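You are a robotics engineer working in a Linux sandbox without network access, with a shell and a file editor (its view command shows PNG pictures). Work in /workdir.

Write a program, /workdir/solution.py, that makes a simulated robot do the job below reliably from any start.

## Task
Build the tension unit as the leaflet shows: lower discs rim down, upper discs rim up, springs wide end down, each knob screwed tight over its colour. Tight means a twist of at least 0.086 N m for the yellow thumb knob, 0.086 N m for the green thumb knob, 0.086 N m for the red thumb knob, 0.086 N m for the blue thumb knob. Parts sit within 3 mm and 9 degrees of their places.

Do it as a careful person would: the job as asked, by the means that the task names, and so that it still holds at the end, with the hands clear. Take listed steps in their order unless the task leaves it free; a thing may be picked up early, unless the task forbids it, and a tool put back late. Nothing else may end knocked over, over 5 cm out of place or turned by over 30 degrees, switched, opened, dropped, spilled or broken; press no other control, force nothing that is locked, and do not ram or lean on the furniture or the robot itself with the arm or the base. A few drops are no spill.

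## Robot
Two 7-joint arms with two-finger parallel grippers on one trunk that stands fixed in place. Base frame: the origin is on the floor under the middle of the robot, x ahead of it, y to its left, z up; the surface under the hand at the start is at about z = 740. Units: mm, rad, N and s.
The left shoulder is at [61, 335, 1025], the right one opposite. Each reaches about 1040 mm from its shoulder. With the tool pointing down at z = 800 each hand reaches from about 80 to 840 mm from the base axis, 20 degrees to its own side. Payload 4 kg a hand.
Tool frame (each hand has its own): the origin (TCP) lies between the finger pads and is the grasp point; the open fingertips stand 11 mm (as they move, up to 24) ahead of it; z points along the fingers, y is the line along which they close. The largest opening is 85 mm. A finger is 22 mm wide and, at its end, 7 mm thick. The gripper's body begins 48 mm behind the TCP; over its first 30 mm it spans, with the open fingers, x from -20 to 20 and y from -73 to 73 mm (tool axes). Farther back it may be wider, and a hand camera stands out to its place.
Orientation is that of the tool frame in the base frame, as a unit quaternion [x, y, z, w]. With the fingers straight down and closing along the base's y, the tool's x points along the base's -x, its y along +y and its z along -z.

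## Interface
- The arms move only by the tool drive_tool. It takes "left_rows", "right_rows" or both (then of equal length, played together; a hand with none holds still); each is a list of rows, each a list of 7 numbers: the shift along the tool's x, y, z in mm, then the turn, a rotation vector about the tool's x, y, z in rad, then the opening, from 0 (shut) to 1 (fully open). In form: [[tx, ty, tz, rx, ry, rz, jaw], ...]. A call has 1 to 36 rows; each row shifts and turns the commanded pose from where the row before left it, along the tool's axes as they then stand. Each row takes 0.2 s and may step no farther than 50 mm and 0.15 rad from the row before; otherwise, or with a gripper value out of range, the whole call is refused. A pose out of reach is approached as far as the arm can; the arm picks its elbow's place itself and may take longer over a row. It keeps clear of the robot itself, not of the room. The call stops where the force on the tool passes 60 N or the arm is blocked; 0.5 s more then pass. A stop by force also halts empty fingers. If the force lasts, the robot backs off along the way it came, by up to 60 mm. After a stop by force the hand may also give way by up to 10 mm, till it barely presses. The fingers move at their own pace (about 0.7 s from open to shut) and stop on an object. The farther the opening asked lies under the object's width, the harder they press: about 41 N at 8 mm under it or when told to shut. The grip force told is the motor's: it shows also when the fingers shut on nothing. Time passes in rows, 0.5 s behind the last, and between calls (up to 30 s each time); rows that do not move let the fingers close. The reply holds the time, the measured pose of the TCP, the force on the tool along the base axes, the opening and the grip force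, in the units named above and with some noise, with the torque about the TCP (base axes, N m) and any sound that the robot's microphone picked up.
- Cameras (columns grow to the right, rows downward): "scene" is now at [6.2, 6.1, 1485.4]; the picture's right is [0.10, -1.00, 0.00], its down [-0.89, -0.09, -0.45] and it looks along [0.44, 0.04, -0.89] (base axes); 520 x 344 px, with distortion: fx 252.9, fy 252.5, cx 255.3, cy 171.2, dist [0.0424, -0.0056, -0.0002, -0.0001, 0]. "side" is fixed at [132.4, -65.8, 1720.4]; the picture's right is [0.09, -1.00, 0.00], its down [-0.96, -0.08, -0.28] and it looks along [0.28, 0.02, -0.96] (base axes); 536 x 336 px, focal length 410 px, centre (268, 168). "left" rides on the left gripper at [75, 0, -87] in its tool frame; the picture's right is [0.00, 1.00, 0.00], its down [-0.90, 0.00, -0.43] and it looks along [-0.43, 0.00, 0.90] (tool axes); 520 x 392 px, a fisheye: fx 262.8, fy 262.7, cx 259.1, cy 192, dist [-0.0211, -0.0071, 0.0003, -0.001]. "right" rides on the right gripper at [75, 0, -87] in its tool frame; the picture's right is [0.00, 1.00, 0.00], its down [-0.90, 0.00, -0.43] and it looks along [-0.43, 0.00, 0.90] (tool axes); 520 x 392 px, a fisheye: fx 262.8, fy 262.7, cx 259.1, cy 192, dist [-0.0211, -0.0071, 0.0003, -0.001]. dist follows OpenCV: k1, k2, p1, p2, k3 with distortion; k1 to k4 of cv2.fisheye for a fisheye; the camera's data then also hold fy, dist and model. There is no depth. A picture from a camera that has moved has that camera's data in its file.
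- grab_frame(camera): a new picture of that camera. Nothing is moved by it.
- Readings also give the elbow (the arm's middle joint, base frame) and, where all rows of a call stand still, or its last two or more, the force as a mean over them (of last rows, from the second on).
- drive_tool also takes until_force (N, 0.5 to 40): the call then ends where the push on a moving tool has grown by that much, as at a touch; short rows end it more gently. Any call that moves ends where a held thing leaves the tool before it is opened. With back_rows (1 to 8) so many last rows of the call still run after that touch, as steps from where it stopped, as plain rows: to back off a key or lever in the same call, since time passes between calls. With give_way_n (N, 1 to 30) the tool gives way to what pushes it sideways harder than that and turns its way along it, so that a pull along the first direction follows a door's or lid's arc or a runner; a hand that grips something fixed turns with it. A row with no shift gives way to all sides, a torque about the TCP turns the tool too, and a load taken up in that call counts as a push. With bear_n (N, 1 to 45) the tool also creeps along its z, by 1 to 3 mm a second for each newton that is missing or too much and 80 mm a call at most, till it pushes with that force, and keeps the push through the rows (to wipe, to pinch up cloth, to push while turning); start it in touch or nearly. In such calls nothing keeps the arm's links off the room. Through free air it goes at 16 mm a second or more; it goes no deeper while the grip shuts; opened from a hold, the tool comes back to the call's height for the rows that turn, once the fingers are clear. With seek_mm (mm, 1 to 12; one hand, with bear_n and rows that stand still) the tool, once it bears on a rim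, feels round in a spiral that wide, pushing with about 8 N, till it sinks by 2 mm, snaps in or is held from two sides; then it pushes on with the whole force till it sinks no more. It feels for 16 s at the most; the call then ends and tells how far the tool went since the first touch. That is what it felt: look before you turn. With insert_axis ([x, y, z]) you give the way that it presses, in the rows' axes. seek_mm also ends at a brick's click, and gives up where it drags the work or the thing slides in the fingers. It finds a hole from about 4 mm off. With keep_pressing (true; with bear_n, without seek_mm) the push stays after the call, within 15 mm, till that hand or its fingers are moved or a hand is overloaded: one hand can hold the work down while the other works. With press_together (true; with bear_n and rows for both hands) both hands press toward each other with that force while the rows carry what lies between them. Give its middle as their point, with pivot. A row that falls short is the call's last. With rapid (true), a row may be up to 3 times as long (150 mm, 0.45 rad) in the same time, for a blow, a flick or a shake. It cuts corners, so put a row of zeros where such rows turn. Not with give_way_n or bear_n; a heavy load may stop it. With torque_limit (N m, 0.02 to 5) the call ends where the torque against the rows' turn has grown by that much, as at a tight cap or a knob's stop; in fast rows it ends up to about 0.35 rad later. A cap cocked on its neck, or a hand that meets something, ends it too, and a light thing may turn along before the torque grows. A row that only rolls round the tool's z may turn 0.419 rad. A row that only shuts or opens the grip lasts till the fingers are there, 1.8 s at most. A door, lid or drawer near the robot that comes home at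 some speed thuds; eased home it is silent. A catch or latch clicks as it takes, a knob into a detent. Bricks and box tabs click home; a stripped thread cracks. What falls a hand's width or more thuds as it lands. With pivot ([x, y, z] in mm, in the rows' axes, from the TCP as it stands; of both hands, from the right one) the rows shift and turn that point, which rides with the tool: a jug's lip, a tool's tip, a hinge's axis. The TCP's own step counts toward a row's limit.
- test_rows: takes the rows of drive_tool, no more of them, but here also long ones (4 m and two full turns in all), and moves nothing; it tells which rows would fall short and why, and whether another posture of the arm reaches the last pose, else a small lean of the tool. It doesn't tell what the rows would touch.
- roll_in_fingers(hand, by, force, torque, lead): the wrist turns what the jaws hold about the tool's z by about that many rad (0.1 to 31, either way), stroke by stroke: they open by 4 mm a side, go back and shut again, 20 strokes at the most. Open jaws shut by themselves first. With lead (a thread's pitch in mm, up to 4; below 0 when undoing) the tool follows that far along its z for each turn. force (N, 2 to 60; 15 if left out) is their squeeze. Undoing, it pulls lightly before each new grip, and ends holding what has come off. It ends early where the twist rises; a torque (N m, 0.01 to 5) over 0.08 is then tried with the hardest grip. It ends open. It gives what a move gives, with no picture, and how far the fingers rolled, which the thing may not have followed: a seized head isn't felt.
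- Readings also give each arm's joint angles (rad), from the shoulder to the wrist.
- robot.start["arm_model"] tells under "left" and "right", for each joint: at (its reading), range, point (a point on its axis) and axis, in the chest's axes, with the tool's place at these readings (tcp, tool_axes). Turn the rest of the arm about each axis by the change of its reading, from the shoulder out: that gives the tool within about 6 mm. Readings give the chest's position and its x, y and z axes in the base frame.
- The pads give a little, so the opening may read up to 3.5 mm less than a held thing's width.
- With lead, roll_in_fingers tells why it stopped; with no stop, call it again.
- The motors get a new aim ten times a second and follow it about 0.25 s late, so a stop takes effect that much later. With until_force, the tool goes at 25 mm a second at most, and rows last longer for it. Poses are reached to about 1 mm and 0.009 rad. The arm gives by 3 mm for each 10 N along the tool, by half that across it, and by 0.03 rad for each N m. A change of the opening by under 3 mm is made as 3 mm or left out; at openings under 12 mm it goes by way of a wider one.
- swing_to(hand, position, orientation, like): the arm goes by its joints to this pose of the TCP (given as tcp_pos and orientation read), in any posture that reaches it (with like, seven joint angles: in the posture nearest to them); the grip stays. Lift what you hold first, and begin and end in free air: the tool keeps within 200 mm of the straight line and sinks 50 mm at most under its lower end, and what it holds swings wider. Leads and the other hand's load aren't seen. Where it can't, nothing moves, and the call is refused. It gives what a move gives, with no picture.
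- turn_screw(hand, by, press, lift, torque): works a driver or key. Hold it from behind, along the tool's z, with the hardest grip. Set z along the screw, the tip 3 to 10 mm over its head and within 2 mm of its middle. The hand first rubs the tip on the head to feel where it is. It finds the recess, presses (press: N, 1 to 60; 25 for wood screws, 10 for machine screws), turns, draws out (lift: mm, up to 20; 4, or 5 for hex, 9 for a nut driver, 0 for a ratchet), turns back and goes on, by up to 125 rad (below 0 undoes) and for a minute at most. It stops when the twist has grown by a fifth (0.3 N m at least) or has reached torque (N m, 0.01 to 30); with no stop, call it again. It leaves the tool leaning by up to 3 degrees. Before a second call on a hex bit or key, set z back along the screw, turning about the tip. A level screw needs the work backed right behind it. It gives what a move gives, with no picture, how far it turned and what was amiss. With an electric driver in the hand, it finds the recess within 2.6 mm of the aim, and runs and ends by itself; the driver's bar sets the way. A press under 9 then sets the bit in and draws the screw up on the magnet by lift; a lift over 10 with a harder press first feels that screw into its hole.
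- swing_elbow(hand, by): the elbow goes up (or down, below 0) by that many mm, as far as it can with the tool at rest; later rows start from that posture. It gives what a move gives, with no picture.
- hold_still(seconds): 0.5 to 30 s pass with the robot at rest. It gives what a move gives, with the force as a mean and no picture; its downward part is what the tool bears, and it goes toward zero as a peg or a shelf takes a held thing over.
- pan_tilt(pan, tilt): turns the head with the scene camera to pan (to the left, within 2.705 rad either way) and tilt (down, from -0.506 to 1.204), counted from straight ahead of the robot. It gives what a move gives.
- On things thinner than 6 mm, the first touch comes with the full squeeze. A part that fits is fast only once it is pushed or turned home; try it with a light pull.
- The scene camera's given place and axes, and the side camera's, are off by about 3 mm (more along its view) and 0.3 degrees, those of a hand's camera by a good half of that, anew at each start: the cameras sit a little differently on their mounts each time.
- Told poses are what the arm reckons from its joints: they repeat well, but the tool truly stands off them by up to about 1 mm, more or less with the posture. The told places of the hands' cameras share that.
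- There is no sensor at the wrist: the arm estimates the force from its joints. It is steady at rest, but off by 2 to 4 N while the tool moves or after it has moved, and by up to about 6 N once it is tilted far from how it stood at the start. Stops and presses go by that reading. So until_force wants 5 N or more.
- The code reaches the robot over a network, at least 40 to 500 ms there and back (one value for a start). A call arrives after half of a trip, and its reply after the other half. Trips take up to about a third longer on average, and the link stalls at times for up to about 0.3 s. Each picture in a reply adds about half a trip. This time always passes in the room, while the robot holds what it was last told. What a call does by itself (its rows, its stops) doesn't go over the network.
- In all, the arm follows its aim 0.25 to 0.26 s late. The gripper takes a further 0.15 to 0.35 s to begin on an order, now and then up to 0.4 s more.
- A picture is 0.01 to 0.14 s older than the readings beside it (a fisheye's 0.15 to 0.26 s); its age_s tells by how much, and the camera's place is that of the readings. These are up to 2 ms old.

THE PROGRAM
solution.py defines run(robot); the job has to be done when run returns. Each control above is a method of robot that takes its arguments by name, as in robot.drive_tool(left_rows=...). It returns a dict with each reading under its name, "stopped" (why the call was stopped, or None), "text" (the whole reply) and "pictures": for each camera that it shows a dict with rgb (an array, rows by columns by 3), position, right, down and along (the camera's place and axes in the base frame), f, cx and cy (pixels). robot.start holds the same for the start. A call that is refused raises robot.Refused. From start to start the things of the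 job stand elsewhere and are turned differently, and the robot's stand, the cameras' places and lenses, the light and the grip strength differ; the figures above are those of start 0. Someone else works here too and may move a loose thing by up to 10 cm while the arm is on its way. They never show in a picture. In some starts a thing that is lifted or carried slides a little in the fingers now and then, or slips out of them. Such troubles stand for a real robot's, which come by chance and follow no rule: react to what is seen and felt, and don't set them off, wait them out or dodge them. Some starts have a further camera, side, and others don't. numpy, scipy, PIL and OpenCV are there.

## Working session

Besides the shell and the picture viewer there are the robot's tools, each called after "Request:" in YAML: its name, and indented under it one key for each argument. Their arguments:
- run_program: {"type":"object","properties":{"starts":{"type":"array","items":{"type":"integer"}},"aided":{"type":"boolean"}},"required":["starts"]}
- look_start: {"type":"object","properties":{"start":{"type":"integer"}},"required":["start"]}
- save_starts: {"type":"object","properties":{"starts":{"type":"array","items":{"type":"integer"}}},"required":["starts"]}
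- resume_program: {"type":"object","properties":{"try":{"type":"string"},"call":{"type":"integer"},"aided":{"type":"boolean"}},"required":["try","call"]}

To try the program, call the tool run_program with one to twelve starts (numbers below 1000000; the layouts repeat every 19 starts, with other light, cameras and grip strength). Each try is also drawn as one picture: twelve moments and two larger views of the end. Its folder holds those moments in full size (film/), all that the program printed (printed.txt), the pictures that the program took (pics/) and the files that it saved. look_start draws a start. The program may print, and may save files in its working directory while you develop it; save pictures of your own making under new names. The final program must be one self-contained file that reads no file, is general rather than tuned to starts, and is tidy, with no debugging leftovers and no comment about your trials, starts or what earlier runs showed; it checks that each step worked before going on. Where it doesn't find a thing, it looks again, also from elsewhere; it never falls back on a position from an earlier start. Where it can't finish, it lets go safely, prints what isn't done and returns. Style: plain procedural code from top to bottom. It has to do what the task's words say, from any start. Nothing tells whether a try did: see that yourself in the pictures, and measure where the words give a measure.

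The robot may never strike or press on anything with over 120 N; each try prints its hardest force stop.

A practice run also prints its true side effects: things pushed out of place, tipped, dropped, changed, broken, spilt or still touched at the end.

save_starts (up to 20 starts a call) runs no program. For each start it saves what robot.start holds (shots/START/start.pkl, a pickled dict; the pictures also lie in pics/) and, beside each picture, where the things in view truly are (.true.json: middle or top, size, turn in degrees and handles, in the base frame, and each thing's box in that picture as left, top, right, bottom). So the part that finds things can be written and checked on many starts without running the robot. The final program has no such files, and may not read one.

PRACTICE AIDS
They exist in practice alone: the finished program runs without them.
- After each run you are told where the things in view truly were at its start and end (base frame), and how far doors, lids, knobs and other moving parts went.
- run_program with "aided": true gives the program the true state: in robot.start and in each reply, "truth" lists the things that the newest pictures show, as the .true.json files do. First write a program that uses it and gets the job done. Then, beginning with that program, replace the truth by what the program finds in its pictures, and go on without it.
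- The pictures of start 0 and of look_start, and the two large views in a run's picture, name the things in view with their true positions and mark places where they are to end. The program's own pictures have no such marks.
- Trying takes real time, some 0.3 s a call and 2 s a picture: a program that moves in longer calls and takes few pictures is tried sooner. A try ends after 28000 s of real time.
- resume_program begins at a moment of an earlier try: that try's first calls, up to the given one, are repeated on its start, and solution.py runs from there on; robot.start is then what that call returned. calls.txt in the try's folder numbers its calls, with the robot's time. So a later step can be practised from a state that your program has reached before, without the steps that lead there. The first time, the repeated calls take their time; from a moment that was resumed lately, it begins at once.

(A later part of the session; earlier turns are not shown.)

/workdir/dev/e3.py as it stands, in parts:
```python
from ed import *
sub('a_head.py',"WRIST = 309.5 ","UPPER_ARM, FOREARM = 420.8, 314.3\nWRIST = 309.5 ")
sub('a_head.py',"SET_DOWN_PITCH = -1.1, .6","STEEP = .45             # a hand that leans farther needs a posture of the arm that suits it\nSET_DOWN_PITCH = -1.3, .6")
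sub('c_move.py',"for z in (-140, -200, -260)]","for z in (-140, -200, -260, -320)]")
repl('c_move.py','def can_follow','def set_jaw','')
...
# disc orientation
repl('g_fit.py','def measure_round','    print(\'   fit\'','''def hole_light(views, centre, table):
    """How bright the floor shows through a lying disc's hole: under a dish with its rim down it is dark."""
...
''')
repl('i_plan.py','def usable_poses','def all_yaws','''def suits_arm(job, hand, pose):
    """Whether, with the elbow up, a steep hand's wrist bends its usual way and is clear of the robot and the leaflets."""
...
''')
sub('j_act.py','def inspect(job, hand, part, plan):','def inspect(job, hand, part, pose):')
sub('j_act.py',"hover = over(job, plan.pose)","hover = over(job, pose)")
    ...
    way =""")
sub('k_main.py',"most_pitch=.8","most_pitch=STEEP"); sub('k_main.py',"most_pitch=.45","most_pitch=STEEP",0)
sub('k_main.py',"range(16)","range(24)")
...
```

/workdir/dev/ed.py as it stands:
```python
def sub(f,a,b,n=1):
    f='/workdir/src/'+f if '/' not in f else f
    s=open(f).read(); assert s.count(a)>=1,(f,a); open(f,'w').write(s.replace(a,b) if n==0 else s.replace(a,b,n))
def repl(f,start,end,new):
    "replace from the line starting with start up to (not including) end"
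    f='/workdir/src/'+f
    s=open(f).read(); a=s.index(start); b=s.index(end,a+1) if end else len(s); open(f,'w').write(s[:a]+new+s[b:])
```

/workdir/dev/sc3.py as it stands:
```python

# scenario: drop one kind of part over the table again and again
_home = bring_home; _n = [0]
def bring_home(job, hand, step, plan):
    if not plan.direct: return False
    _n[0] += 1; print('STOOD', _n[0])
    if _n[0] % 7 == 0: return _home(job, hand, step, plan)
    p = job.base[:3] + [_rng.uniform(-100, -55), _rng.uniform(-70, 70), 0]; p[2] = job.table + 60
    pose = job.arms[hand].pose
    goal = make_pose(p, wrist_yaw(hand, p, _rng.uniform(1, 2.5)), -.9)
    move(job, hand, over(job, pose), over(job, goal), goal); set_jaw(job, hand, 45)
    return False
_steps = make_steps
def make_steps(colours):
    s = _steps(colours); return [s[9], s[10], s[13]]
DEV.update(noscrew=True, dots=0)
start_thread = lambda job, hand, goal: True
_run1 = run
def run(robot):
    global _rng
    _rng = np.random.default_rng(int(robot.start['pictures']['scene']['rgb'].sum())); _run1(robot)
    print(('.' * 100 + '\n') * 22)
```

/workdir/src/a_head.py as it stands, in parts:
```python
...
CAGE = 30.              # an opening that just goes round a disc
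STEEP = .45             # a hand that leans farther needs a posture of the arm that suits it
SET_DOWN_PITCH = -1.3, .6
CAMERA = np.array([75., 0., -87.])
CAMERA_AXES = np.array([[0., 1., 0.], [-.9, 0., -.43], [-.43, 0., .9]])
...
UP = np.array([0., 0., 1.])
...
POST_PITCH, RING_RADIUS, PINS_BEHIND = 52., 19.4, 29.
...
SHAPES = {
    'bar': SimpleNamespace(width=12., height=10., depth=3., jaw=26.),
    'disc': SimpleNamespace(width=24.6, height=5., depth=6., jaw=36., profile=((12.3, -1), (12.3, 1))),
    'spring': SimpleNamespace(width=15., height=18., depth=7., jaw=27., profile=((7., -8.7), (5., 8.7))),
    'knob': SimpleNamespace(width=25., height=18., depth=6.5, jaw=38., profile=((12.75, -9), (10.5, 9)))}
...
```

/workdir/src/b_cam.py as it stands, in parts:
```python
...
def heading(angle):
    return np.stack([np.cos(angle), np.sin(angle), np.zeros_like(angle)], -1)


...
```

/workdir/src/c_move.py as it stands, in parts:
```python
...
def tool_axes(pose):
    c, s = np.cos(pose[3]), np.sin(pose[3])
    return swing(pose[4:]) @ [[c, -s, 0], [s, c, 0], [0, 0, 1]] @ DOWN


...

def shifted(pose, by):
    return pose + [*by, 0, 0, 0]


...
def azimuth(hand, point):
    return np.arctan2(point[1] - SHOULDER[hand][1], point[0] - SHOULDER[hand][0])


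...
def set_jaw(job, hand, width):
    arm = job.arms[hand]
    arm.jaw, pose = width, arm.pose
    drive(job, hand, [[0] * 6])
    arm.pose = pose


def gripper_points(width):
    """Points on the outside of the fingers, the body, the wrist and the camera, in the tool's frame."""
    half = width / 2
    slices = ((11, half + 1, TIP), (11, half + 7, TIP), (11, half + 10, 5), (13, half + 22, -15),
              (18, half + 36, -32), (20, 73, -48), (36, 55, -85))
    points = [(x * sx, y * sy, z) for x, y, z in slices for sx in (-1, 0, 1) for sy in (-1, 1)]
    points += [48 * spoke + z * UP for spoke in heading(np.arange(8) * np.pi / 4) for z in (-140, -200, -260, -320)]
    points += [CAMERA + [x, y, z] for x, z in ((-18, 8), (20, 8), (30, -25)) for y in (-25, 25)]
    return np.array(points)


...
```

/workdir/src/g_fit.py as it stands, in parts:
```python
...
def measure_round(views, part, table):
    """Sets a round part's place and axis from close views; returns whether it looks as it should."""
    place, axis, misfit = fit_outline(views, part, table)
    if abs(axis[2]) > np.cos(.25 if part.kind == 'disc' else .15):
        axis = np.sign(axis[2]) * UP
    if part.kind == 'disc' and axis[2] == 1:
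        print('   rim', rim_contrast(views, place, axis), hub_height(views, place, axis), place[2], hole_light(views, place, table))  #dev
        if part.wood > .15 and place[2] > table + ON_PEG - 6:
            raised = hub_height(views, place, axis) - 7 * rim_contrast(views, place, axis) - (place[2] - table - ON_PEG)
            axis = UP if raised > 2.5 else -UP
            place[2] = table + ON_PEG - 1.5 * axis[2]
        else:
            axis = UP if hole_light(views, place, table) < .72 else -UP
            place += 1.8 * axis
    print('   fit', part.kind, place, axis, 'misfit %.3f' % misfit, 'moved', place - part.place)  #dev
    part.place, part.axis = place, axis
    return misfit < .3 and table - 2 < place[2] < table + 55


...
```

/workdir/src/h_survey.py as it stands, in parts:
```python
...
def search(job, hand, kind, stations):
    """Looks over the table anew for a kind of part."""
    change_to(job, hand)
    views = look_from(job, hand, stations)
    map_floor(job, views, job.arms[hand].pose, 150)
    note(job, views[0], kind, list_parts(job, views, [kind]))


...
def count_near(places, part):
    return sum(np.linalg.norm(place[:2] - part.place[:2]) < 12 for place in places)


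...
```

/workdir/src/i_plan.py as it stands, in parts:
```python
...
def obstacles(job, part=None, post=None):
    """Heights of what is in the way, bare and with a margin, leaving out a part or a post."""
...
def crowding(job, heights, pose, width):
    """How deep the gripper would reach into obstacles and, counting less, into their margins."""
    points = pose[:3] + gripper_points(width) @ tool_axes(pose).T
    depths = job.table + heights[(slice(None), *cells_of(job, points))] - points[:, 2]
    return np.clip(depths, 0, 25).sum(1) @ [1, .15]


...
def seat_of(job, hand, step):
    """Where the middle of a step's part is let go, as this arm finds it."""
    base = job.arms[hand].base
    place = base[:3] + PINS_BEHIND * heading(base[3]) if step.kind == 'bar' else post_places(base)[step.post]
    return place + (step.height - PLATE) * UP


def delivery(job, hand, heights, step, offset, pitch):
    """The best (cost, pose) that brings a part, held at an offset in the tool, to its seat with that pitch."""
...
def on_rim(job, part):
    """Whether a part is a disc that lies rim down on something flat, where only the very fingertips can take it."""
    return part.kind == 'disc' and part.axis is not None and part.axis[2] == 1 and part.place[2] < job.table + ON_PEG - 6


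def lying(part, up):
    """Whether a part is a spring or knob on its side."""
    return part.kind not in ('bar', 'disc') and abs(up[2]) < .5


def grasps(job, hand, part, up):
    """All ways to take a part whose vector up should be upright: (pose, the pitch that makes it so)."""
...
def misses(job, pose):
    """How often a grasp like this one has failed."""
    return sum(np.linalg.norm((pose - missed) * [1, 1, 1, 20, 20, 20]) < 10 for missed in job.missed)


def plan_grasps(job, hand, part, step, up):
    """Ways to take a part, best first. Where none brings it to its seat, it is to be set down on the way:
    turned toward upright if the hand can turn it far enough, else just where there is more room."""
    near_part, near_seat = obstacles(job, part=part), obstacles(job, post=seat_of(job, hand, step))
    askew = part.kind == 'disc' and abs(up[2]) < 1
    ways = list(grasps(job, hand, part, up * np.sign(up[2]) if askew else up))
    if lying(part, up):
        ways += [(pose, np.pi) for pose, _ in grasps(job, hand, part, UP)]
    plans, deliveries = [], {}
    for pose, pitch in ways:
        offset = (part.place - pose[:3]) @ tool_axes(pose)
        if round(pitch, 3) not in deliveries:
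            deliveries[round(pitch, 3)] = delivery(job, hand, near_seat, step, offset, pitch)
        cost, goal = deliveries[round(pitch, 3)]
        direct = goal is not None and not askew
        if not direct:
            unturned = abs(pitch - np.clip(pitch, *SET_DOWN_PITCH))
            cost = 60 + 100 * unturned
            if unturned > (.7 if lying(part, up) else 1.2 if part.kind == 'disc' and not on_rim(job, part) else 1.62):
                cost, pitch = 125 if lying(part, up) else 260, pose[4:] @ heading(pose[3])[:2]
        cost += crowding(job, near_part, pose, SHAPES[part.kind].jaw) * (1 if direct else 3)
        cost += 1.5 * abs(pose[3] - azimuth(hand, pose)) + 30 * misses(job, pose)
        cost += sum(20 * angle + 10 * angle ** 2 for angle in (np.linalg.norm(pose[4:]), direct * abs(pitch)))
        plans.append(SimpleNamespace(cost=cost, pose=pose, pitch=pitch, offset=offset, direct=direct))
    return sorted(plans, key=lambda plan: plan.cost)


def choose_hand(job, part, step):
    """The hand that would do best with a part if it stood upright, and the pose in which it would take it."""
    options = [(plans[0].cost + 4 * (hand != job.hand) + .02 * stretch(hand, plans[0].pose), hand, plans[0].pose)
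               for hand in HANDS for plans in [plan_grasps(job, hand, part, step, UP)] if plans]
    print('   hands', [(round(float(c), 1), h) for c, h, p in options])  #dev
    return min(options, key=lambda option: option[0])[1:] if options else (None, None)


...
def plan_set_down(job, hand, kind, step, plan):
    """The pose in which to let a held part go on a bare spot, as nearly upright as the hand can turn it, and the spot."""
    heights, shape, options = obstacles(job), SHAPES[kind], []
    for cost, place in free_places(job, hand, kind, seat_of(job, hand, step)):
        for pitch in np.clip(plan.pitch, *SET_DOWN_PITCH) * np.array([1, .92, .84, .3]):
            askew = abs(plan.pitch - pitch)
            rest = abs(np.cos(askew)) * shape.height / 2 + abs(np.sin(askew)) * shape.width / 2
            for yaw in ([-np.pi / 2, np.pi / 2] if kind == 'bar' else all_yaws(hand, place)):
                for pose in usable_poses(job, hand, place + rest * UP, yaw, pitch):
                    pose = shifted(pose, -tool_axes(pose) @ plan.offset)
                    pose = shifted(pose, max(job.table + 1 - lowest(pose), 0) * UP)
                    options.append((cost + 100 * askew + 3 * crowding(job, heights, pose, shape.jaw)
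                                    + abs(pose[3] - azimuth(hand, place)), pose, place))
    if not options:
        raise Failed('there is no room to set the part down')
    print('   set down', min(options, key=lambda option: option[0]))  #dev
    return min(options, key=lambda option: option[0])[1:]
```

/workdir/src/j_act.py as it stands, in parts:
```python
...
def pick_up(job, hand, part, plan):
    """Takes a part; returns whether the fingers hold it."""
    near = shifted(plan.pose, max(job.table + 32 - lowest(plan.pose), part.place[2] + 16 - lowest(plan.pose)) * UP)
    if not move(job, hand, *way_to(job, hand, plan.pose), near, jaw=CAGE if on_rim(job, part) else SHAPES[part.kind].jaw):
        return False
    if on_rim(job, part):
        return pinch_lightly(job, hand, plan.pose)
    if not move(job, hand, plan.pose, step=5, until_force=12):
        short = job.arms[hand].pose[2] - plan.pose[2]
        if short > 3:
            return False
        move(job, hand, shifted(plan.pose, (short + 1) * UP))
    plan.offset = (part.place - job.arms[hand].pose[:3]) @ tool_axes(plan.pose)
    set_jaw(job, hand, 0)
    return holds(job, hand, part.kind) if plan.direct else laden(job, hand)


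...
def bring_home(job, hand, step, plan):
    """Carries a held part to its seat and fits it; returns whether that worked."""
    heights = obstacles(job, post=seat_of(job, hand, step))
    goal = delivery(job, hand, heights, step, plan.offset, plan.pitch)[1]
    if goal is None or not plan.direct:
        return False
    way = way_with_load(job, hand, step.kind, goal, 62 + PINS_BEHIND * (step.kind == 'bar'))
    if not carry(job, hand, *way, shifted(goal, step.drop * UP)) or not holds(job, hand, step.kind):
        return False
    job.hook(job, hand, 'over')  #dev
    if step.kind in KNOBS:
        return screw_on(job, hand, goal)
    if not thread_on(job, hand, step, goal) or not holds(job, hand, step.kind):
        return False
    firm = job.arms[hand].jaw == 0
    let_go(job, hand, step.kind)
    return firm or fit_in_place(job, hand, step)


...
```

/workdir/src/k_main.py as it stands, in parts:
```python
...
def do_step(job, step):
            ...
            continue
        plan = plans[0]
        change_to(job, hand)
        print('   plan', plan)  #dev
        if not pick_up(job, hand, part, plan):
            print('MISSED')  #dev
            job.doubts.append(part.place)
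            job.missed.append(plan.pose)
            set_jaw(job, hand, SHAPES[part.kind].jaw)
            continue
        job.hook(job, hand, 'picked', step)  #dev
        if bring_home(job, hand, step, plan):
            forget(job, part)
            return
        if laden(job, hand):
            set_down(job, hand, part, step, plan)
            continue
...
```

```bash
cd /workdir/dev; python - <<'E'
from ed import *
sub('a_head.py',"SET_DOWN_PITCH = -1.3, .6\n","")
sub('c_move.py','''              (18, half + 36, -32), (20, 73, -48), (36, 55, -85))
''','''              (18, half + 36, -32), (20, 73, -48), (36, 55, -85))
''')
sub('c_move.py',"    points += [48 * spoke + z * UP for spoke in heading(np.arange(8) * np.pi / 4) for z in (-140, -200, -260, -320)]\n",
"    points += [53 * spoke + z * UP for spoke in heading(np.arange(12) * np.pi / 6) for z in (-82, -110, -150, -200, -260, -320)]\n")
sub('g_fit.py',"return misfit < .3 and","return misfit < (.3 if part.kind == 'disc' else .4) and")
sub('j_act.py',"goal, 62 + PINS_BEHIND","goal, 80 + PINS_BEHIND")
repl('i_plan.py','def plan_grasps','def choose_hand','''def set_down_pitch(kind, pitch):
    """The nearest pitch with which the hand gets down to the table; a disc may drop the last bit."""
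    return np.clip(pitch, -1.3 if kind == 'disc' else -1.19, .6)


def plan_grasps(job, hand, part, step, up):
    """Ways to take a part, best first. Where none brings it to its seat, it is to be set down on the way:
    turned toward upright if the hand can turn it far enough, else just where there is more room."""
    near_part, near_seat = obstacles(job, part=part), obstacles(job, post=seat_of(job, hand, step))
    askew = part.kind == 'disc' and abs(up[2]) < 1
    most_unturned = .7 if lying(part, up) else 1.2 if part.kind == 'disc' and not on_rim(job, part) else 1.62
    plans, deliveries = [], {}

    def add(cost, pose, pitch, direct, jaw):
        cost += crowding(job, near_part, pose, jaw) * (1 if direct else 3)
        cost += 1.5 * abs(pose[3] - azimuth(hand, pose)) + 30 * misses(job, pose)
        cost += sum(20 * angle + 10 * angle ** 2 for angle in (np.linalg.norm(pose[4:]), direct * abs(pitch)))
        offset = (part.place - pose[:3]) @ tool_axes(pose)
        plans.append(SimpleNamespace(cost=cost, pose=pose, pitch=pitch, offset=offset, direct=direct, jaw=jaw))

    jaw = CAGE if on_rim(job, part) else SHAPES[part.kind].jaw
    for pose, pitch in grasps(job, hand, part, up * np.sign(up[2]) if askew else up):
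        if round(pitch, 3) not in deliveries:
            offset = (part.place - pose[:3]) @ tool_axes(pose)
            deliveries[round(pitch, 3)] = delivery(job, hand, near_seat, step, offset, pitch)
        cost, goal = deliveries[round(pitch, 3)]
        unturned = abs(pitch - set_down_pitch(part.kind, pitch))
        if goal is not None and not askew:
            add(cost, pose, pitch, True, jaw)
        elif unturned < most_unturned:
            add(60 + 100 * unturned, pose, pitch, False, jaw)
        else:
            add(260, pose, pitch_of(pose), False, jaw)
    doubted = count_near(job.doubts, part) % 2 == 1 and part.wood < .4
    if part.kind not in ('bar', 'disc') and (doubted or lying(part, up)):
        for pose, _ in grasps(job, hand, part, UP):
            for along in (0, -6, 6):
                cost = (-60 if doubted else 140) + abs(along)
                add(cost, shifted(pose, along * heading(pose[3])), pitch_of(pose), False, jaw + 8)
    return sorted(plans, key=lambda plan: plan.cost)


''')
sub('c_move.py','def shifted','''def pitch_of(pose):
    return pose[4:] @ heading(pose[3])[:2]


def shifted''')
sub('i_plan.py',"np.clip(plan.pitch, *SET_DOWN_PITCH)","set_down_pitch(kind, plan.pitch)")
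sub('j_act.py',"jaw=CAGE if on_rim(job, part) else SHAPES[part.kind].jaw):","jaw=plan.jaw):")
sub('k_main.py',"set_jaw(job, hand, SHAPES[part.kind].jaw)","set_jaw(job, hand, plan.jaw)")
E
cd ..; sed -i 's/_rng.uniform(-100, -55), _rng.uniform(-70, 70)/_rng.uniform(-110, -70), _rng.uniform(-70, 70)/; s/% 7 == 0/% 6 == 0/' dev/sc3.py; ./mk.sh dev/sc3.py
```

```text
1493 solution.py
```

Request:
run_program:
  starts: [3,8,11,14]

```text
start 3: the program ran to its end; ended at 1025 s after 541 calls; force stops 0; side effects: none; picture: runs/033_start3/film.png
truly, at the start (base frame, mm): eyelet bar middle [463.0, 543.0, 750.0], turned 177.0 degrees; tension disc middle [462.0, 404.0, 758.0], turned 95.0 degrees; tension disc middle [457.0, 454.0, 761.0], turned 95.0 degrees; tension spring middle [453.0, 43.0, 757.0], turned -91.0 degrees; tension disc middle [513.0, 409.0, 758.0], turned 95.0 degrees; tension disc middle [509.0, 458.0, 761.0], turned 95.0 degrees; tension spring middle [505.0, 43.0, 757.0], turned -91.0 degrees; tension disc middle [565.0, 413.0, 758.0], turned 95.0 degrees; tension disc middle [561.0, 463.0, 761.0], turned 95.0 degrees; tension spring middle [557.0, 42.0, 757.0], turned -91.0 degrees; tension disc middle [617.0, 418.0, 758.0], turned 95.0 degrees; tension disc middle [613.0, 468.0, 761.0], turned 95.0 degrees; tension spring middle [609.0, 42.0, 757.0], turned -91.0 degrees; yellow thumb knob middle [556.0, -8.0, 757.0], turned -91.0 degrees; green thumb knob middle [423.0, 131.0, 749.0], turned -167.0 degrees; red thumb knob middle [683.0, -13.0, 749.0], turned 131.0 degrees
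truly, at the end (base frame, mm): eyelet bar middle [463.0, 543.0, 750.0], turned 177.0 degrees; tension disc middle [461.0, 406.0, 758.0], turned 96.0 degrees; tension disc middle [457.0, 455.0, 761.0], turned 95.0 degrees; tension disc middle [513.0, 409.0, 758.0], turned 95.0 degrees; tension disc middle [509.0, 459.0, 761.0], turned 95.0 degrees; tension spring middle [505.0, 43.0, 757.0], turned -91.0 degrees; tension disc middle [565.0, 414.0, 758.0], turned 95.0 degrees; tension disc middle [561.0, 463.0, 761.0], turned 95.0 degrees; tension spring middle [378.0, 386.0, 749.0], turned 156.0 degrees; tension disc middle [617.0, 418.0, 758.0], turned 95.0 degrees; tension disc middle [613.0, 468.0, 761.0], turned 95.0 degrees; tension spring middle [566.0, 267.0, 785.0], turned -107.0 degrees; yellow thumb knob middle [567.0, 318.0, 812.0], turned -176.0 degrees; green thumb knob middle [423.0, 131.0, 749.0], turned -167.0 degrees; red thumb knob middle [683.0, -13.0, 749.0], turned 131.0 degrees; blue thumb knob middle [504.0, -7.0, 757.0], turned -91.0 degrees
0.094 z(-0.004 0.002) op 33.2 g 0.0 F [0.6, 0.1, 0.3] Tz -0.03 q [ 1.29  1.61  2.13 -1.31  0.68] 
ALL DONE
   #541 t=1025.2 drive l n=15  [289.7, 590.2, 1010.5] yaw 1.439 z(0.001 -0.004) op 33.2 g 0.0 F [-0.8, -0.6, -0.6] Tz -0.11 q [ 1.83  1.86  2.46 -1.52  0.29] 
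cpu 102.5

....................................................................................................
....................................................................................................
....................................................................................................
....................................................................................................
....................................................................................................
....................................................................................................
....................................................................................................
....................................................................................................
....................................................................................................
....................................................................................................
....................................................................................................
....................................................................................................
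....................................................................................................
....................................................................................................
....................................................................................................
....................................................................................................
....................................................................................................
....................................................................................................
....................................................................................................
....................................................................................................
....................................................................................................
....................................................................................................

start 8: the program ran to its end; ended at 1348 s after 653 calls; force stops 0; side effects: none; picture: runs/033_start8/film.png
truly, at the start (base frame, mm): eyelet bar middle [571.0, 65.0, 750.0], turned -78.0 degrees; tension disc middle [562.0, 327.0, 758.0], turned 69.0 degrees; tension disc middle [580.0, 374.0, 761.0], turned 69.0 degrees; tension spring middle [606.0, -99.0, 757.0], turned -93.0 degrees; tension disc middle [610.0, 309.0, 758.0], turned 69.0 degrees; tension disc middle [628.0, 355.0, 761.0], turned 69.0 degrees; tension spring middle [658.0, -102.0, 757.0], turned -93.0 degrees; tension disc middle [659.0, 290.0, 758.0], turned 69.0 degrees; tension disc middle [677.0, 337.0, 761.0], turned 69.0 degrees; tension spring middle [710.0, -105.0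, 757.0], turned -93.0 degrees; tension disc middle [707.0, 272.0, 758.0], turned 69.0 degrees; tension disc middle [725.0, 318.0, 761.0], turned 69.0 degrees; tension spring middle [762.0, -107.0, 757.0], turned -93.0 degrees; yellow thumb knob middle [637.0, 63.0, 749.0], turned -19.0 degrees; green thumb knob middle [545.0, -137.0, 749.0], turned 127.0 degrees; red thumb knob middle [786.0, -48.0, 749.0], turned -131.0 degrees
truly, at the end (base frame, mm): eyelet bar middle [571.0, 65.0, 750.0], turned -78.0 degrees; tension disc middle [561.0, 329.0, 758.0], turned 69.0 degrees; tension disc middle [579.0, 376.0, 761.0], turned 69.0 degrees; tension spring middle [643.0, 42.0, 746.0], turned 71.0 degrees; tension disc middle [609.0, 310.0, 758.0], turned 74.0 degrees; tension disc middle [628.0, 357.0, 761.0], turned 69.0 degrees; tension spring middle [716.0, 168.0, 785.0], turned -75.0 degrees; tension disc middle [658.0, 291.0, 758.0], turned 69.0 degrees; tension disc middle [676.0, 338.0, 761.0], turned 69.0 degrees; tension spring middle [716.0, 117.0, 785.0], turned -46.0 degrees; tension disc middle [706.0, 272.0, 758.0], turned 69.0 degrees; tension disc middle [724.0, 319.0, 761.0], turned 69.0 degrees; tension spring middle [594.0, 39.0, 746.0], turned 84.0 degrees; yellow thumb knob middle [717.0, 168.0, 812.0], turned 41.0 degrees; green thumb knob middle [545.0, -137.0, 749.0], turned 127.0 degrees; red thumb knob middle [786.0, -48.0, 749.0], turned -131.0 degrees
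aw -0.126 z(0.000 0.002) op 33.2 g 0.0 F [-1.0, 0.3, -1.3] Tz 0.07 q [-1.44  0.7   1.34  1.65  2.61] 
ALL DONE
   #653 t=1348.4 drive l n=18  [289.3, 589.2, 1010.3] yaw 1.445 z(0.003 -0.000) op 33.2 g 0.1 F [-0.6, 0.3, 0.2] Tz 0.0 q [-1.83  1.81  0.82  1.61  1.57] 
cpu 138.8

....................................................................................................
....................................................................................................
....................................................................................................
....................................................................................................
....................................................................................................
....................................................................................................
....................................................................................................
....................................................................................................
....................................................................................................
....................................................................................................
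....................................................................................................
....................................................................................................
....................................................................................................
....................................................................................................
....................................................................................................
....................................................................................................
....................................................................................................
....................................................................................................
....................................................................................................
....................................................................................................
....................................................................................................
....................................................................................................

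start 11: the program ran to its end; ended at 750 s after 432 calls; force stops 0; side effects: none; picture: runs/033_start11/film.png
truly, at the start (base frame, mm): eyelet bar middle [365.0, 124.0, 750.0], turned 116.0 degrees; tension disc middle [369.0, 294.0, 758.0], turned 116.0 degrees; tension disc middle [347.0, 339.0, 761.0], turned 116.0 degrees; tension spring middle [350.0, -31.0, 757.0], turned -91.0 degrees; tension disc middle [416.0, 317.0, 758.0], turned 116.0 degrees; tension disc middle [394.0, 362.0, 761.0], turned 116.0 degrees; tension spring middle [402.0, -33.0, 757.0], turned -91.0 degrees; tension disc middle [463.0, 340.0, 758.0], turned 116.0 degrees; tension disc middle [441.0, 385.0, 761.0], turned 116.0 degrees; tension spring middle [454.0, -34.0, 757.0], turned -91.0 degrees; tension disc middle [509.0, 363.0, 758.0], turned 116.0 degrees; tension disc middle [488.0, 408.0, 761.0], turned 116.0 degrees; tension spring middle [506.0, -35.0, 757.0], turned -91.0 degrees; yellow thumb knob middle [453.0, -113.0, 754.0], turned -75.0 degrees; green thumb knob middle [276.0, 27.0, 749.0], turned 177.0 degrees; red thumb knob middle [611.0, -98.0, 749.0], turned -131.0 degrees
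truly, at the end (base frame, mm): eyelet bar middle [376.0, 121.0, 750.0], turned 116.0 degrees; tension disc middle [369.0, 294.0, 758.0], turned 116.0 degrees; tension disc middle [347.0, 339.0, 761.0], turned 116.0 degrees; tension spring middle [364.0, 91.0, 749.0], turned -142.0 degrees; tension disc middle [416.0, 317.0, 758.0], turned 116.0 degrees; tension disc middle [394.0, 362.0, 761.0], turned 116.0 degrees; tension spring middle [327.0, 56.0, 746.0], turned -120.0 degrees; tension disc middle [463.0, 340.0, 758.0], turned 116.0 degrees; tension disc middle [441.0, 385.0, 761.0], turned 116.0 degrees; tension spring middle [454.0, -34.0, 757.0], turned -91.0 degrees; tension disc middle [509.0, 363.0, 758.0], turned 116.0 degrees; tension disc middle [488.0, 408.0, 761.0], turned 116.0 degrees; tension spring middle [506.0, -35.0, 757.0], turned -91.0 degrees; yellow thumb knob middle [452.0, -113.0, 754.0], turned -75.0 degrees; green thumb knob middle [276.0, 27.0, 749.0], turned 177.0 degrees; red thumb knob middle [611.0, -98.0, 749.0], turned -131.0 degrees
  1.22  1.83] 
Not done: spring at yellow, spring at green, knob at yellow (it did not work in many attempts)
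   #432 t=750.5 drive l n=23  [290.1, 590.8, 1010.4] yaw 1.443 z(0.000 0.000) op 29.2 g 0.0 F [0.9, -2.0, -0.7] Tz -0.11 q [-1.88  1.8   0.87  1.67  1.51] 
cpu 126.7

....................................................................................................
....................................................................................................
....................................................................................................
....................................................................................................
....................................................................................................
....................................................................................................
....................................................................................................
....................................................................................................
....................................................................................................
....................................................................................................
....................................................................................................
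....................................................................................................
....................................................................................................
....................................................................................................
....................................................................................................
....................................................................................................
....................................................................................................
....................................................................................................
....................................................................................................
....................................................................................................
....................................................................................................
....................................................................................................

start 14: the program ran to its end; ended at 1187 s after 569 calls; force stops 0; side effects: none; picture: runs/033_start14/film.png
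truly, at the start (base frame, mm): eyelet bar middle [370.0, 120.0, 750.0], turned -66.0 degrees; tension disc middle [334.0, 300.0, 758.0], turned 107.0 degrees; tension disc middle [320.0, 348.0, 761.0], turned 107.0 degrees; tension spring middle [334.0, -45.0, 757.0], turned -94.0 degrees; tension disc middle [384.0, 315.0, 758.0], turned 107.0 degrees; tension disc middle [370.0, 363.0, 761.0], turned 107.0 degrees; tension spring middle [385.0, -49.0, 757.0], turned -94.0 degrees; tension disc middle [434.0, 330.0, 758.0], turned 107.0 degrees; tension disc middle [419.0, 378.0, 761.0], turned 107.0 degrees; tension spring middle [437.0, -52.0, 757.0], turned -94.0 degrees; tension disc middle [484.0, 345.0, 758.0], turned 107.0 degrees; tension disc middle [469.0, 393.0, 761.0], turned 107.0 degrees; tension spring middle [489.0, -56.0, 757.0], turned -94.0 degrees; yellow thumb knob middle [435.0, -118.0, 757.0], turned 52.0 degrees; green thumb knob middle [276.0, 54.0, 749.0], turned -143.0 degrees; red thumb knob middle [609.0, -112.0, 749.0], turned 108.0 degrees
truly, at the end (base frame, mm): eyelet bar middle [320.0, 99.0, 750.0], turned -67.0 degrees; tension disc middle [329.0, 303.0, 758.0], turned 106.0 degrees; tension disc middle [316.0, 350.0, 761.0], turned 106.0 degrees; tension spring middle [424.0, 205.0, 746.0], turned 174.0 degrees; tension disc middle [383.0, 320.0, 760.0], turned 165.0 degrees; tension disc middle [366.0, 365.0, 761.0], turned 109.0 degrees; tension spring middle [424.0, 115.0, 749.0], turned -51.0 degrees; tension disc middle [430.0, 331.0, 758.0], turned 106.0 degrees; tension disc middle [416.0, 379.0, 761.0], turned 106.0 degrees; tension spring middle [467.0, 218.0, 785.0], turned 102.0 degrees; tension disc middle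 [479.0, 346.0, 758.0], turned 106.0 degrees; tension disc middle [466.0, 393.0, 761.0], turned 106.0 degrees; tension spring middle [468.0, 166.0, 785.0], turned -171.0 degrees; yellow thumb knob middle [467.0, 218.0, 812.0], turned -84.0 degrees; green thumb knob middle [276.0, 54.0, 749.0], turned -143.0 degrees; red thumb knob middle [609.0, -112.0, 749.0], turned 108.0 degrees
 -0.158 z(0.002 -0.002) op 33.7 g 0.1 F [0.2, 0.1, 0.3] Tz -0.15 q [-1.65  1.86  1.29  1.57  1.91] 
ALL DONE
   #569 t=1187.0 drive l n=17  [290.8, 590.8, 1010.2] yaw 1.436 z(-0.002 -0.001) op 33.7 g 0.0 F [0.7, -0.2, 1.8] Tz 0.04 q [-1.95  1.8   0.91  1.75  1.45] 
cpu 121.0

....................................................................................................
....................................................................................................
....................................................................................................
....................................................................................................
....................................................................................................
....................................................................................................
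....................................................................................................
....................................................................................................
....................................................................................................
....................................................................................................
....................................................................................................
....................................................................................................
....................................................................................................
....................................................................................................
....................................................................................................
....................................................................................................
....................................................................................................
....................................................................................................
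....................................................................................................
....................................................................................................
....................................................................................................
....................................................................................................
```

```bash
cd /workdir; cat > dev/cyc.py <<'E'
import re,sys
for r in sys.argv[1:]:
    print('==',r); s=''
    for l in open('/workdir/runs/%s/printed.txt'%r).read().replace('np.float64','').replace('array','').split('\n'):
        if l.startswith(('STOOD','STEP')): print(s); s=l[:14]+': '
        m=re.search(r'fit (\w+) \[(.*?)\] \[(.*?)\] misfit (\S+)',l)
        if m:
            p=[float(v) for v in m.group(2).split()]; a=float(m.group(3).split()[2])
            s+=' | %s(%d,%d)%s'%('U' if a==1 else 'D' if a==-1 else 'L' if abs(a)<.5 else 'T',p[0],p[1],'' if float(m.group(4))<.12 else '~'+m.group(4)[1:4])
        m=re.search(r'plan namespace\(cost=\(?([-\d.]+).*pitch=\(?([-\d.e]+)',l)
        if m: s+=' c%d p%.2f'%(float(m.group(1)),float(m.group(2))); 
        m=re.search(r'set down \(\(?([-\d.]+)\)?, \(\[(.*?)\]',l)
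        if m:
            p=[float(v) for v in m.group(2).split(',')]; z=p[2]; s+=' sd(%d,%d)%.2f'%(p[0],p[1],(p[4]**2+p[5]**2)**.5)
        m=re.search(r"until_force': 8\} \[(.*?)\]",l)
        if m and 'sd' in s: s+=' %+.0f'%(float(m.group(1).split(',')[2])-z)
        if 'MISSED' in l: s+=' MISS'
        if 'left the tool' in l: s+=' SLIP'
        if 'near None' in l: s+=' none'
        if l.startswith('   clear'): s+=' clear'+l.split()[-1][:4]
        if 'passed its limit' in l or 'blocked' in l: s+=' FORCE'
    print(s)
E
python dev/cyc.py 033_start3 033_start8 033_start11 033_start14
```

```text
== 033_start3

STEP spring at:  | U(451,43) c0 p0.00
STOOD 1:  | D(500,303) c204 p-2.34 sd(450,249)1.19 -1 | L(448,226) c99 p-1.53 sd(464,284)1.19 -1 | U(470,297) c0 p0.00
STOOD 2:  | L(509,202) c119 p-1.53 sd(450,247)1.19 -2 | U(450,234) c0 p0.00
STOOD 3:  | L(503,316) c133 p-1.59 sd(450,246)1.19 -2 | U(448,236) c0 p0.00
STOOD 4:  | D(475,338) c199 p-2.34 sd(449,272)1.19 +9 +7 | L(451,247) c100 p-1.53 sd(465,307)1.19 -1 | U(471,320) c0 p0.00
STOOD 5:  | L(467,308) c106 p-1.54 sd(450,247)1.19 -0 | U(448,234) c0 p0.00
STOOD 6: 
STEP spring at:  | U(556,42) c0 p0.00
STOOD 7:  | T(516,319)~.24 c23 p-0.09
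STOOD 8:  | L(451,280) c106 p-1.55 sd(448,223)1.19 +0 -0 | U(449,212) c0 p0.00
STOOD 9:  | L(499,207) c129 p-1.53 sd(449,271)1.19 +3 +3 | U(447,259) c0 p0.00
STOOD 10:  | L(497,211) c136 p-1.53 sd(449,271)1.19 +1 | U(448,258) c0 p0.00
STOOD 11:  | U(442,310) c0 p0.00 MISS none | U(608,42) c0 p0.00
STOOD 12: 
STEP knob at y:  | U(554,-8) c0 p0.00
STOOD 13:  | L(441,321) c-59 p0.00 sd(449,252)0.00 +2 +2 | L(449,252) c86 p-1.33 sd(466,310)1.19 -1 | U(472,323) c2 p0.00
STOOD 14:  | L(477,225) c85 p-1.28 sd(466,310)1.19 -0 | U(471,323) c1 p0.00
STOOD 15:  | D(481,236) c229 p-2.69 sd(435,291)1.10 -1 | L(423,277) c85 p-1.30 sd(449,220)1.19 -1 | U(449,206) c2 p0.00
STOOD 16:  | U(487,253) c1 p0.00
STOOD 17:  | L(401,378) c143 p0.00 sd(449,252)0.00 +3 +3 | L(449,253) c86 p-1.31 sd(466,310)1.19 +54 | U(450,296) c2 p0.00
STOOD 18: 
== 033_start8

STEP spring at:  | U(605,-100) c0 p0.00
STOOD 1:  | L(642,27) c147 p-0.04 sd(601,173)0.04 -2 | L(595,172) c100 p-1.53 sd(619,143)1.18 +1 | U(623,128) c0 p0.00
STOOD 2:  | L(615,177) c140 p0.00 sd(576,221)0.00 -2 | L(577,219) c140 p0.00 sd(624,149)0.00 -2 | L(623,149) c140 p0.00 sd(600,221)0.00 -2 | L(600,221) c140 p0.00 sd(624,149)0.00 -2 | L(625,149) c140 p0.00 sd(600,221)0.00 -3 | L(601,221) c140 p0.00 sd(624,149)0.00 -2 | L(624,149) c140 p0.00 sd(600,221)0.00 -2 | L(601,220) c140 p0.00 sd(624,149)0.00 -2 | L(626,148) c101 p-1.57 sd(606,237)1.10 +1 | U(602,226) c0 p0.00
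STOOD 3:  | L(639,107) c116 p-1.53 sd(622,190)1.09 +0 | U(623,179) c0 p0.00
STOOD 4:  | L(606,192) c107 p-1.55 sd(619,143)1.18 -1 | U(623,128) c0 p0.00
STOOD 5:  | U(658,-103) c3 p0.08
STOOD 6: 
STEP spring at:  | U(709,-105) c14 p0.30
STOOD 7:  | T(669,1)~.18 c191 p-2.06 MISS | T(759,-108) c18 p0.25
STOOD 8:  | L(620,14) c104 p-1.54 sd(621,167)1.19 -1 | U(623,152) c0 p0.00
STOOD 9:  | L(608,111) c104 p-1.54 sd(622,191)1.09 +0 | U(623,182) c0 p0.00
STOOD 10:  | L(626,143) c102 p-1.53 sd(594,213)1.10 +1 +0 | U(597,202) c0 p0.00
STOOD 11:  none | L(670,1)~.16 c-35 p0.00 sd(630,148)0.00 -1 | L(628,147) c102 p-1.53 sd(594,213)1.10 +0 +0 | U(597,201) c0 p0.00
STOOD 12: 
STEP knob at y:  | U(636,63) c5 p0.00
STOOD 13:  | L(627,154) c144 p0.00 sd(600,221)0.00 +3 +3 | L(599,220) c94 p-1.28 sd(621,164)1.19 -1 | U(623,150) c2 p0.00
STOOD 14:  | L(666,156) c146 p0.00 sd(618,102)0.00 +5 +5 | L(625,99) c140 p0.00 sd(624,173)0.00 +3 +3 | L(625,173) c92 p-1.32 sd(620,116)1.19 -1 | U(623,100) c2 p0.00
STOOD 15:  | L(619,114) c88 p-1.31 sd(597,188)1.19 +1 | U(598,173) c1 p0.00
STOOD 16:  | L(621,159) c140 p0.00 sd(600,221)0.00 +2 +2 +2 | L(601,220) c87 p-1.31 sd(621,164)1.19 -0 | U(623,150) c2 p0.00
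STOOD 17:  | D(596,108) c213 p-2.44 sd(620,192)1.10 +3 +3 | L(622,166) c84 p-1.29 sd(620,116)1.19 -0 | U(623,101) c1 p0.00
STOOD 18: 
== 033_start11

STEP spring at:  | U(348,-31) c3 p0.00
STOOD 1:  | L(394,230) c100 p-1.54 sd(310,119)1.19 -1 | U(305,107) c0 p0.00
STOOD 2:  | L(406,157) c118 p-1.57 sd(334,95)1.10 -0 | U(327,85) c0 p0.00
STOOD 3:  | L(366,92)~.24 c138 p-1.54 MISS | U(400,-32) c0 p0.00
STOOD 4:  | L(422,189) c179 p-1.86 sd(308,141)1.19 +1 +1 | L(301,130) c102 p-1.53 sd(334,69)1.00 -1 | U(332,62) c0 p0.00
STOOD 5:  | L(395,133)~.14 c150 p0.00 sd(306,149)0.00 -2 | L(302,151) c140 p0.00 sd(301,80)0.00 -2 | L(302,80) c140 p0.00 sd(301,152)0.00 -2 | L(301,151) c140 p0.00 sd(301,80)0.00 -2 | L(300,80) c140 p0.00 sd(301,152)0.00 -1 | L(301,152) c140 p0.00 sd(301,80)0.00 -2 | L(302,80) c140 p0.00 sd(301,152)0.00 -2 | L(301,151) c140 p0.00 sd(301,80)0.00 -2 | L(301,79) c140 p0.00 sd(301,152)0.00 -2 | L(301,151) c140 p0.00 sd(325,56)0.00 -2 | L(325,55) c140 p0.00 sd(301,128)0.00 -2 | L(301,127) c140 p0.00 sd(325,56)0.00 -2 | L(325,55) c140 p0.00 sd(301,128)0.00 -2 | L(301,128) c140 p0.00 sd(325,56)0.00 -2 | L(325,56) c140 p0.00 sd(301,128)0.00 -2 | L(301,127) c140 p0.00 sd(325,56)0.00 -2 | L(325,55) c140 p0.00 sd(301,128)0.00 -2 | L(300,127) c140 p0.00 sd(325,56)0.00 -2 | L(325,55) c140 p0.00 sd(301,128)0.00 -2 | L(302,127) c140 p0.00 sd(325,56)0.00 -2 | L(325,55) c140 p0.00 sd(301,128)0.00 -2 | L(301,128) c140 p0.00 sd(325,56)0.00 -2 | L(325,56) c140 p0.00 sd(301,128)0.00 -2 | L(304,126) c140 p0.00 sd(325,56)0.00 -2 | L(326,56) c140 p0.00 sd(301,128)0.00 -2 | L(302,128) c140 p0.00 sd(325,56)0.00 -2
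== 033_start14

STEP spring at:  | U(333,-45) c3 p0.00
STOOD 1:  | L(360,186)~.19 c169 p-1.73 sd(310,139)1.20 +17 +17 | L(264,129) c147 p0.00 sd(332,222)0.00 -2 | L(323,222) c102 p-1.59 sd(355,167)1.09 +0 | U(353,157) c0 p0.00
STOOD 2:  none | U(385,-49) c3 p0.00
STOOD 3:  | T(420,101)~.19 c19 p0.36 MISS | U(437,-52) c0 p0.00
STOOD 4:  | L(412,110)~.32 c157 p0.00 sd(344,177)0.00 -2 | D(343,176) c200 p-2.34 sd(376,242)1.10 +2 +0 | L(373,227) c101 p-1.55 sd(358,190)1.09 +0 | U(353,179) c0 p0.00
STOOD 5:  | L(400,161) c134 p-1.58 sd(357,214)1.09 +5 +4 | U(354,206) c0 p0.00
STOOD 6: 
STEP spring at:  | U(488,-56) c1 p0.00
STOOD 7:  | L(402,147)~.16 c103 p-1.57 sd(358,190)1.09 -0 | U(355,181) c0 p0.00
STOOD 8:  | L(402,187)~.27 c140 p0.00 sd(350,175)0.00 -2 | L(354,176) c100 p-1.54 sd(335,239)1.09 -0 | U(330,231) c0 p0.00
STOOD 9:  | U(399,128) c0 p0.00
STOOD 10:  | U(353,245) c0 p0.00
STOOD 11:  | L(348,258) c143 p0.00 sd(374,151)0.00 -1 | L(375,146) c107 p-1.54 sd(358,215)1.09 +8 -1 | U(353,206) c0 p0.00
STOOD 12: 
STEP knob at y:  | U(434,-116) c0 p0.00
STOOD 13:  | U(361,157) c1 p0.00
STOOD 14:  | L(403,170) c140 p0.00 sd(350,223)0.00 +4 +4 | L(344,226) c93 p-1.33 sd(355,165)1.09 -2 | U(351,153) c2 p0.00
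STOOD 15:  | D(361,148) c204 p-2.34 sd(355,242)1.09 -0 | L(347,216) c84 p-1.29 sd(355,165)1.09 -0 | U(351,152) c2 p0.00
STOOD 16:  | D(392,89) c228 p-2.69 sd(354,240)1.09 -1 | L(353,223) c87 p-1.32 sd(355,165)1.09 -1 | U(350,152) c2 p0.00
STOOD 17:  | L(378,198) c88 p-1.30 sd(332,237)1.09 +7 +5 +3 | U(327,226) c2 p0.00
STOOD 18: 
```

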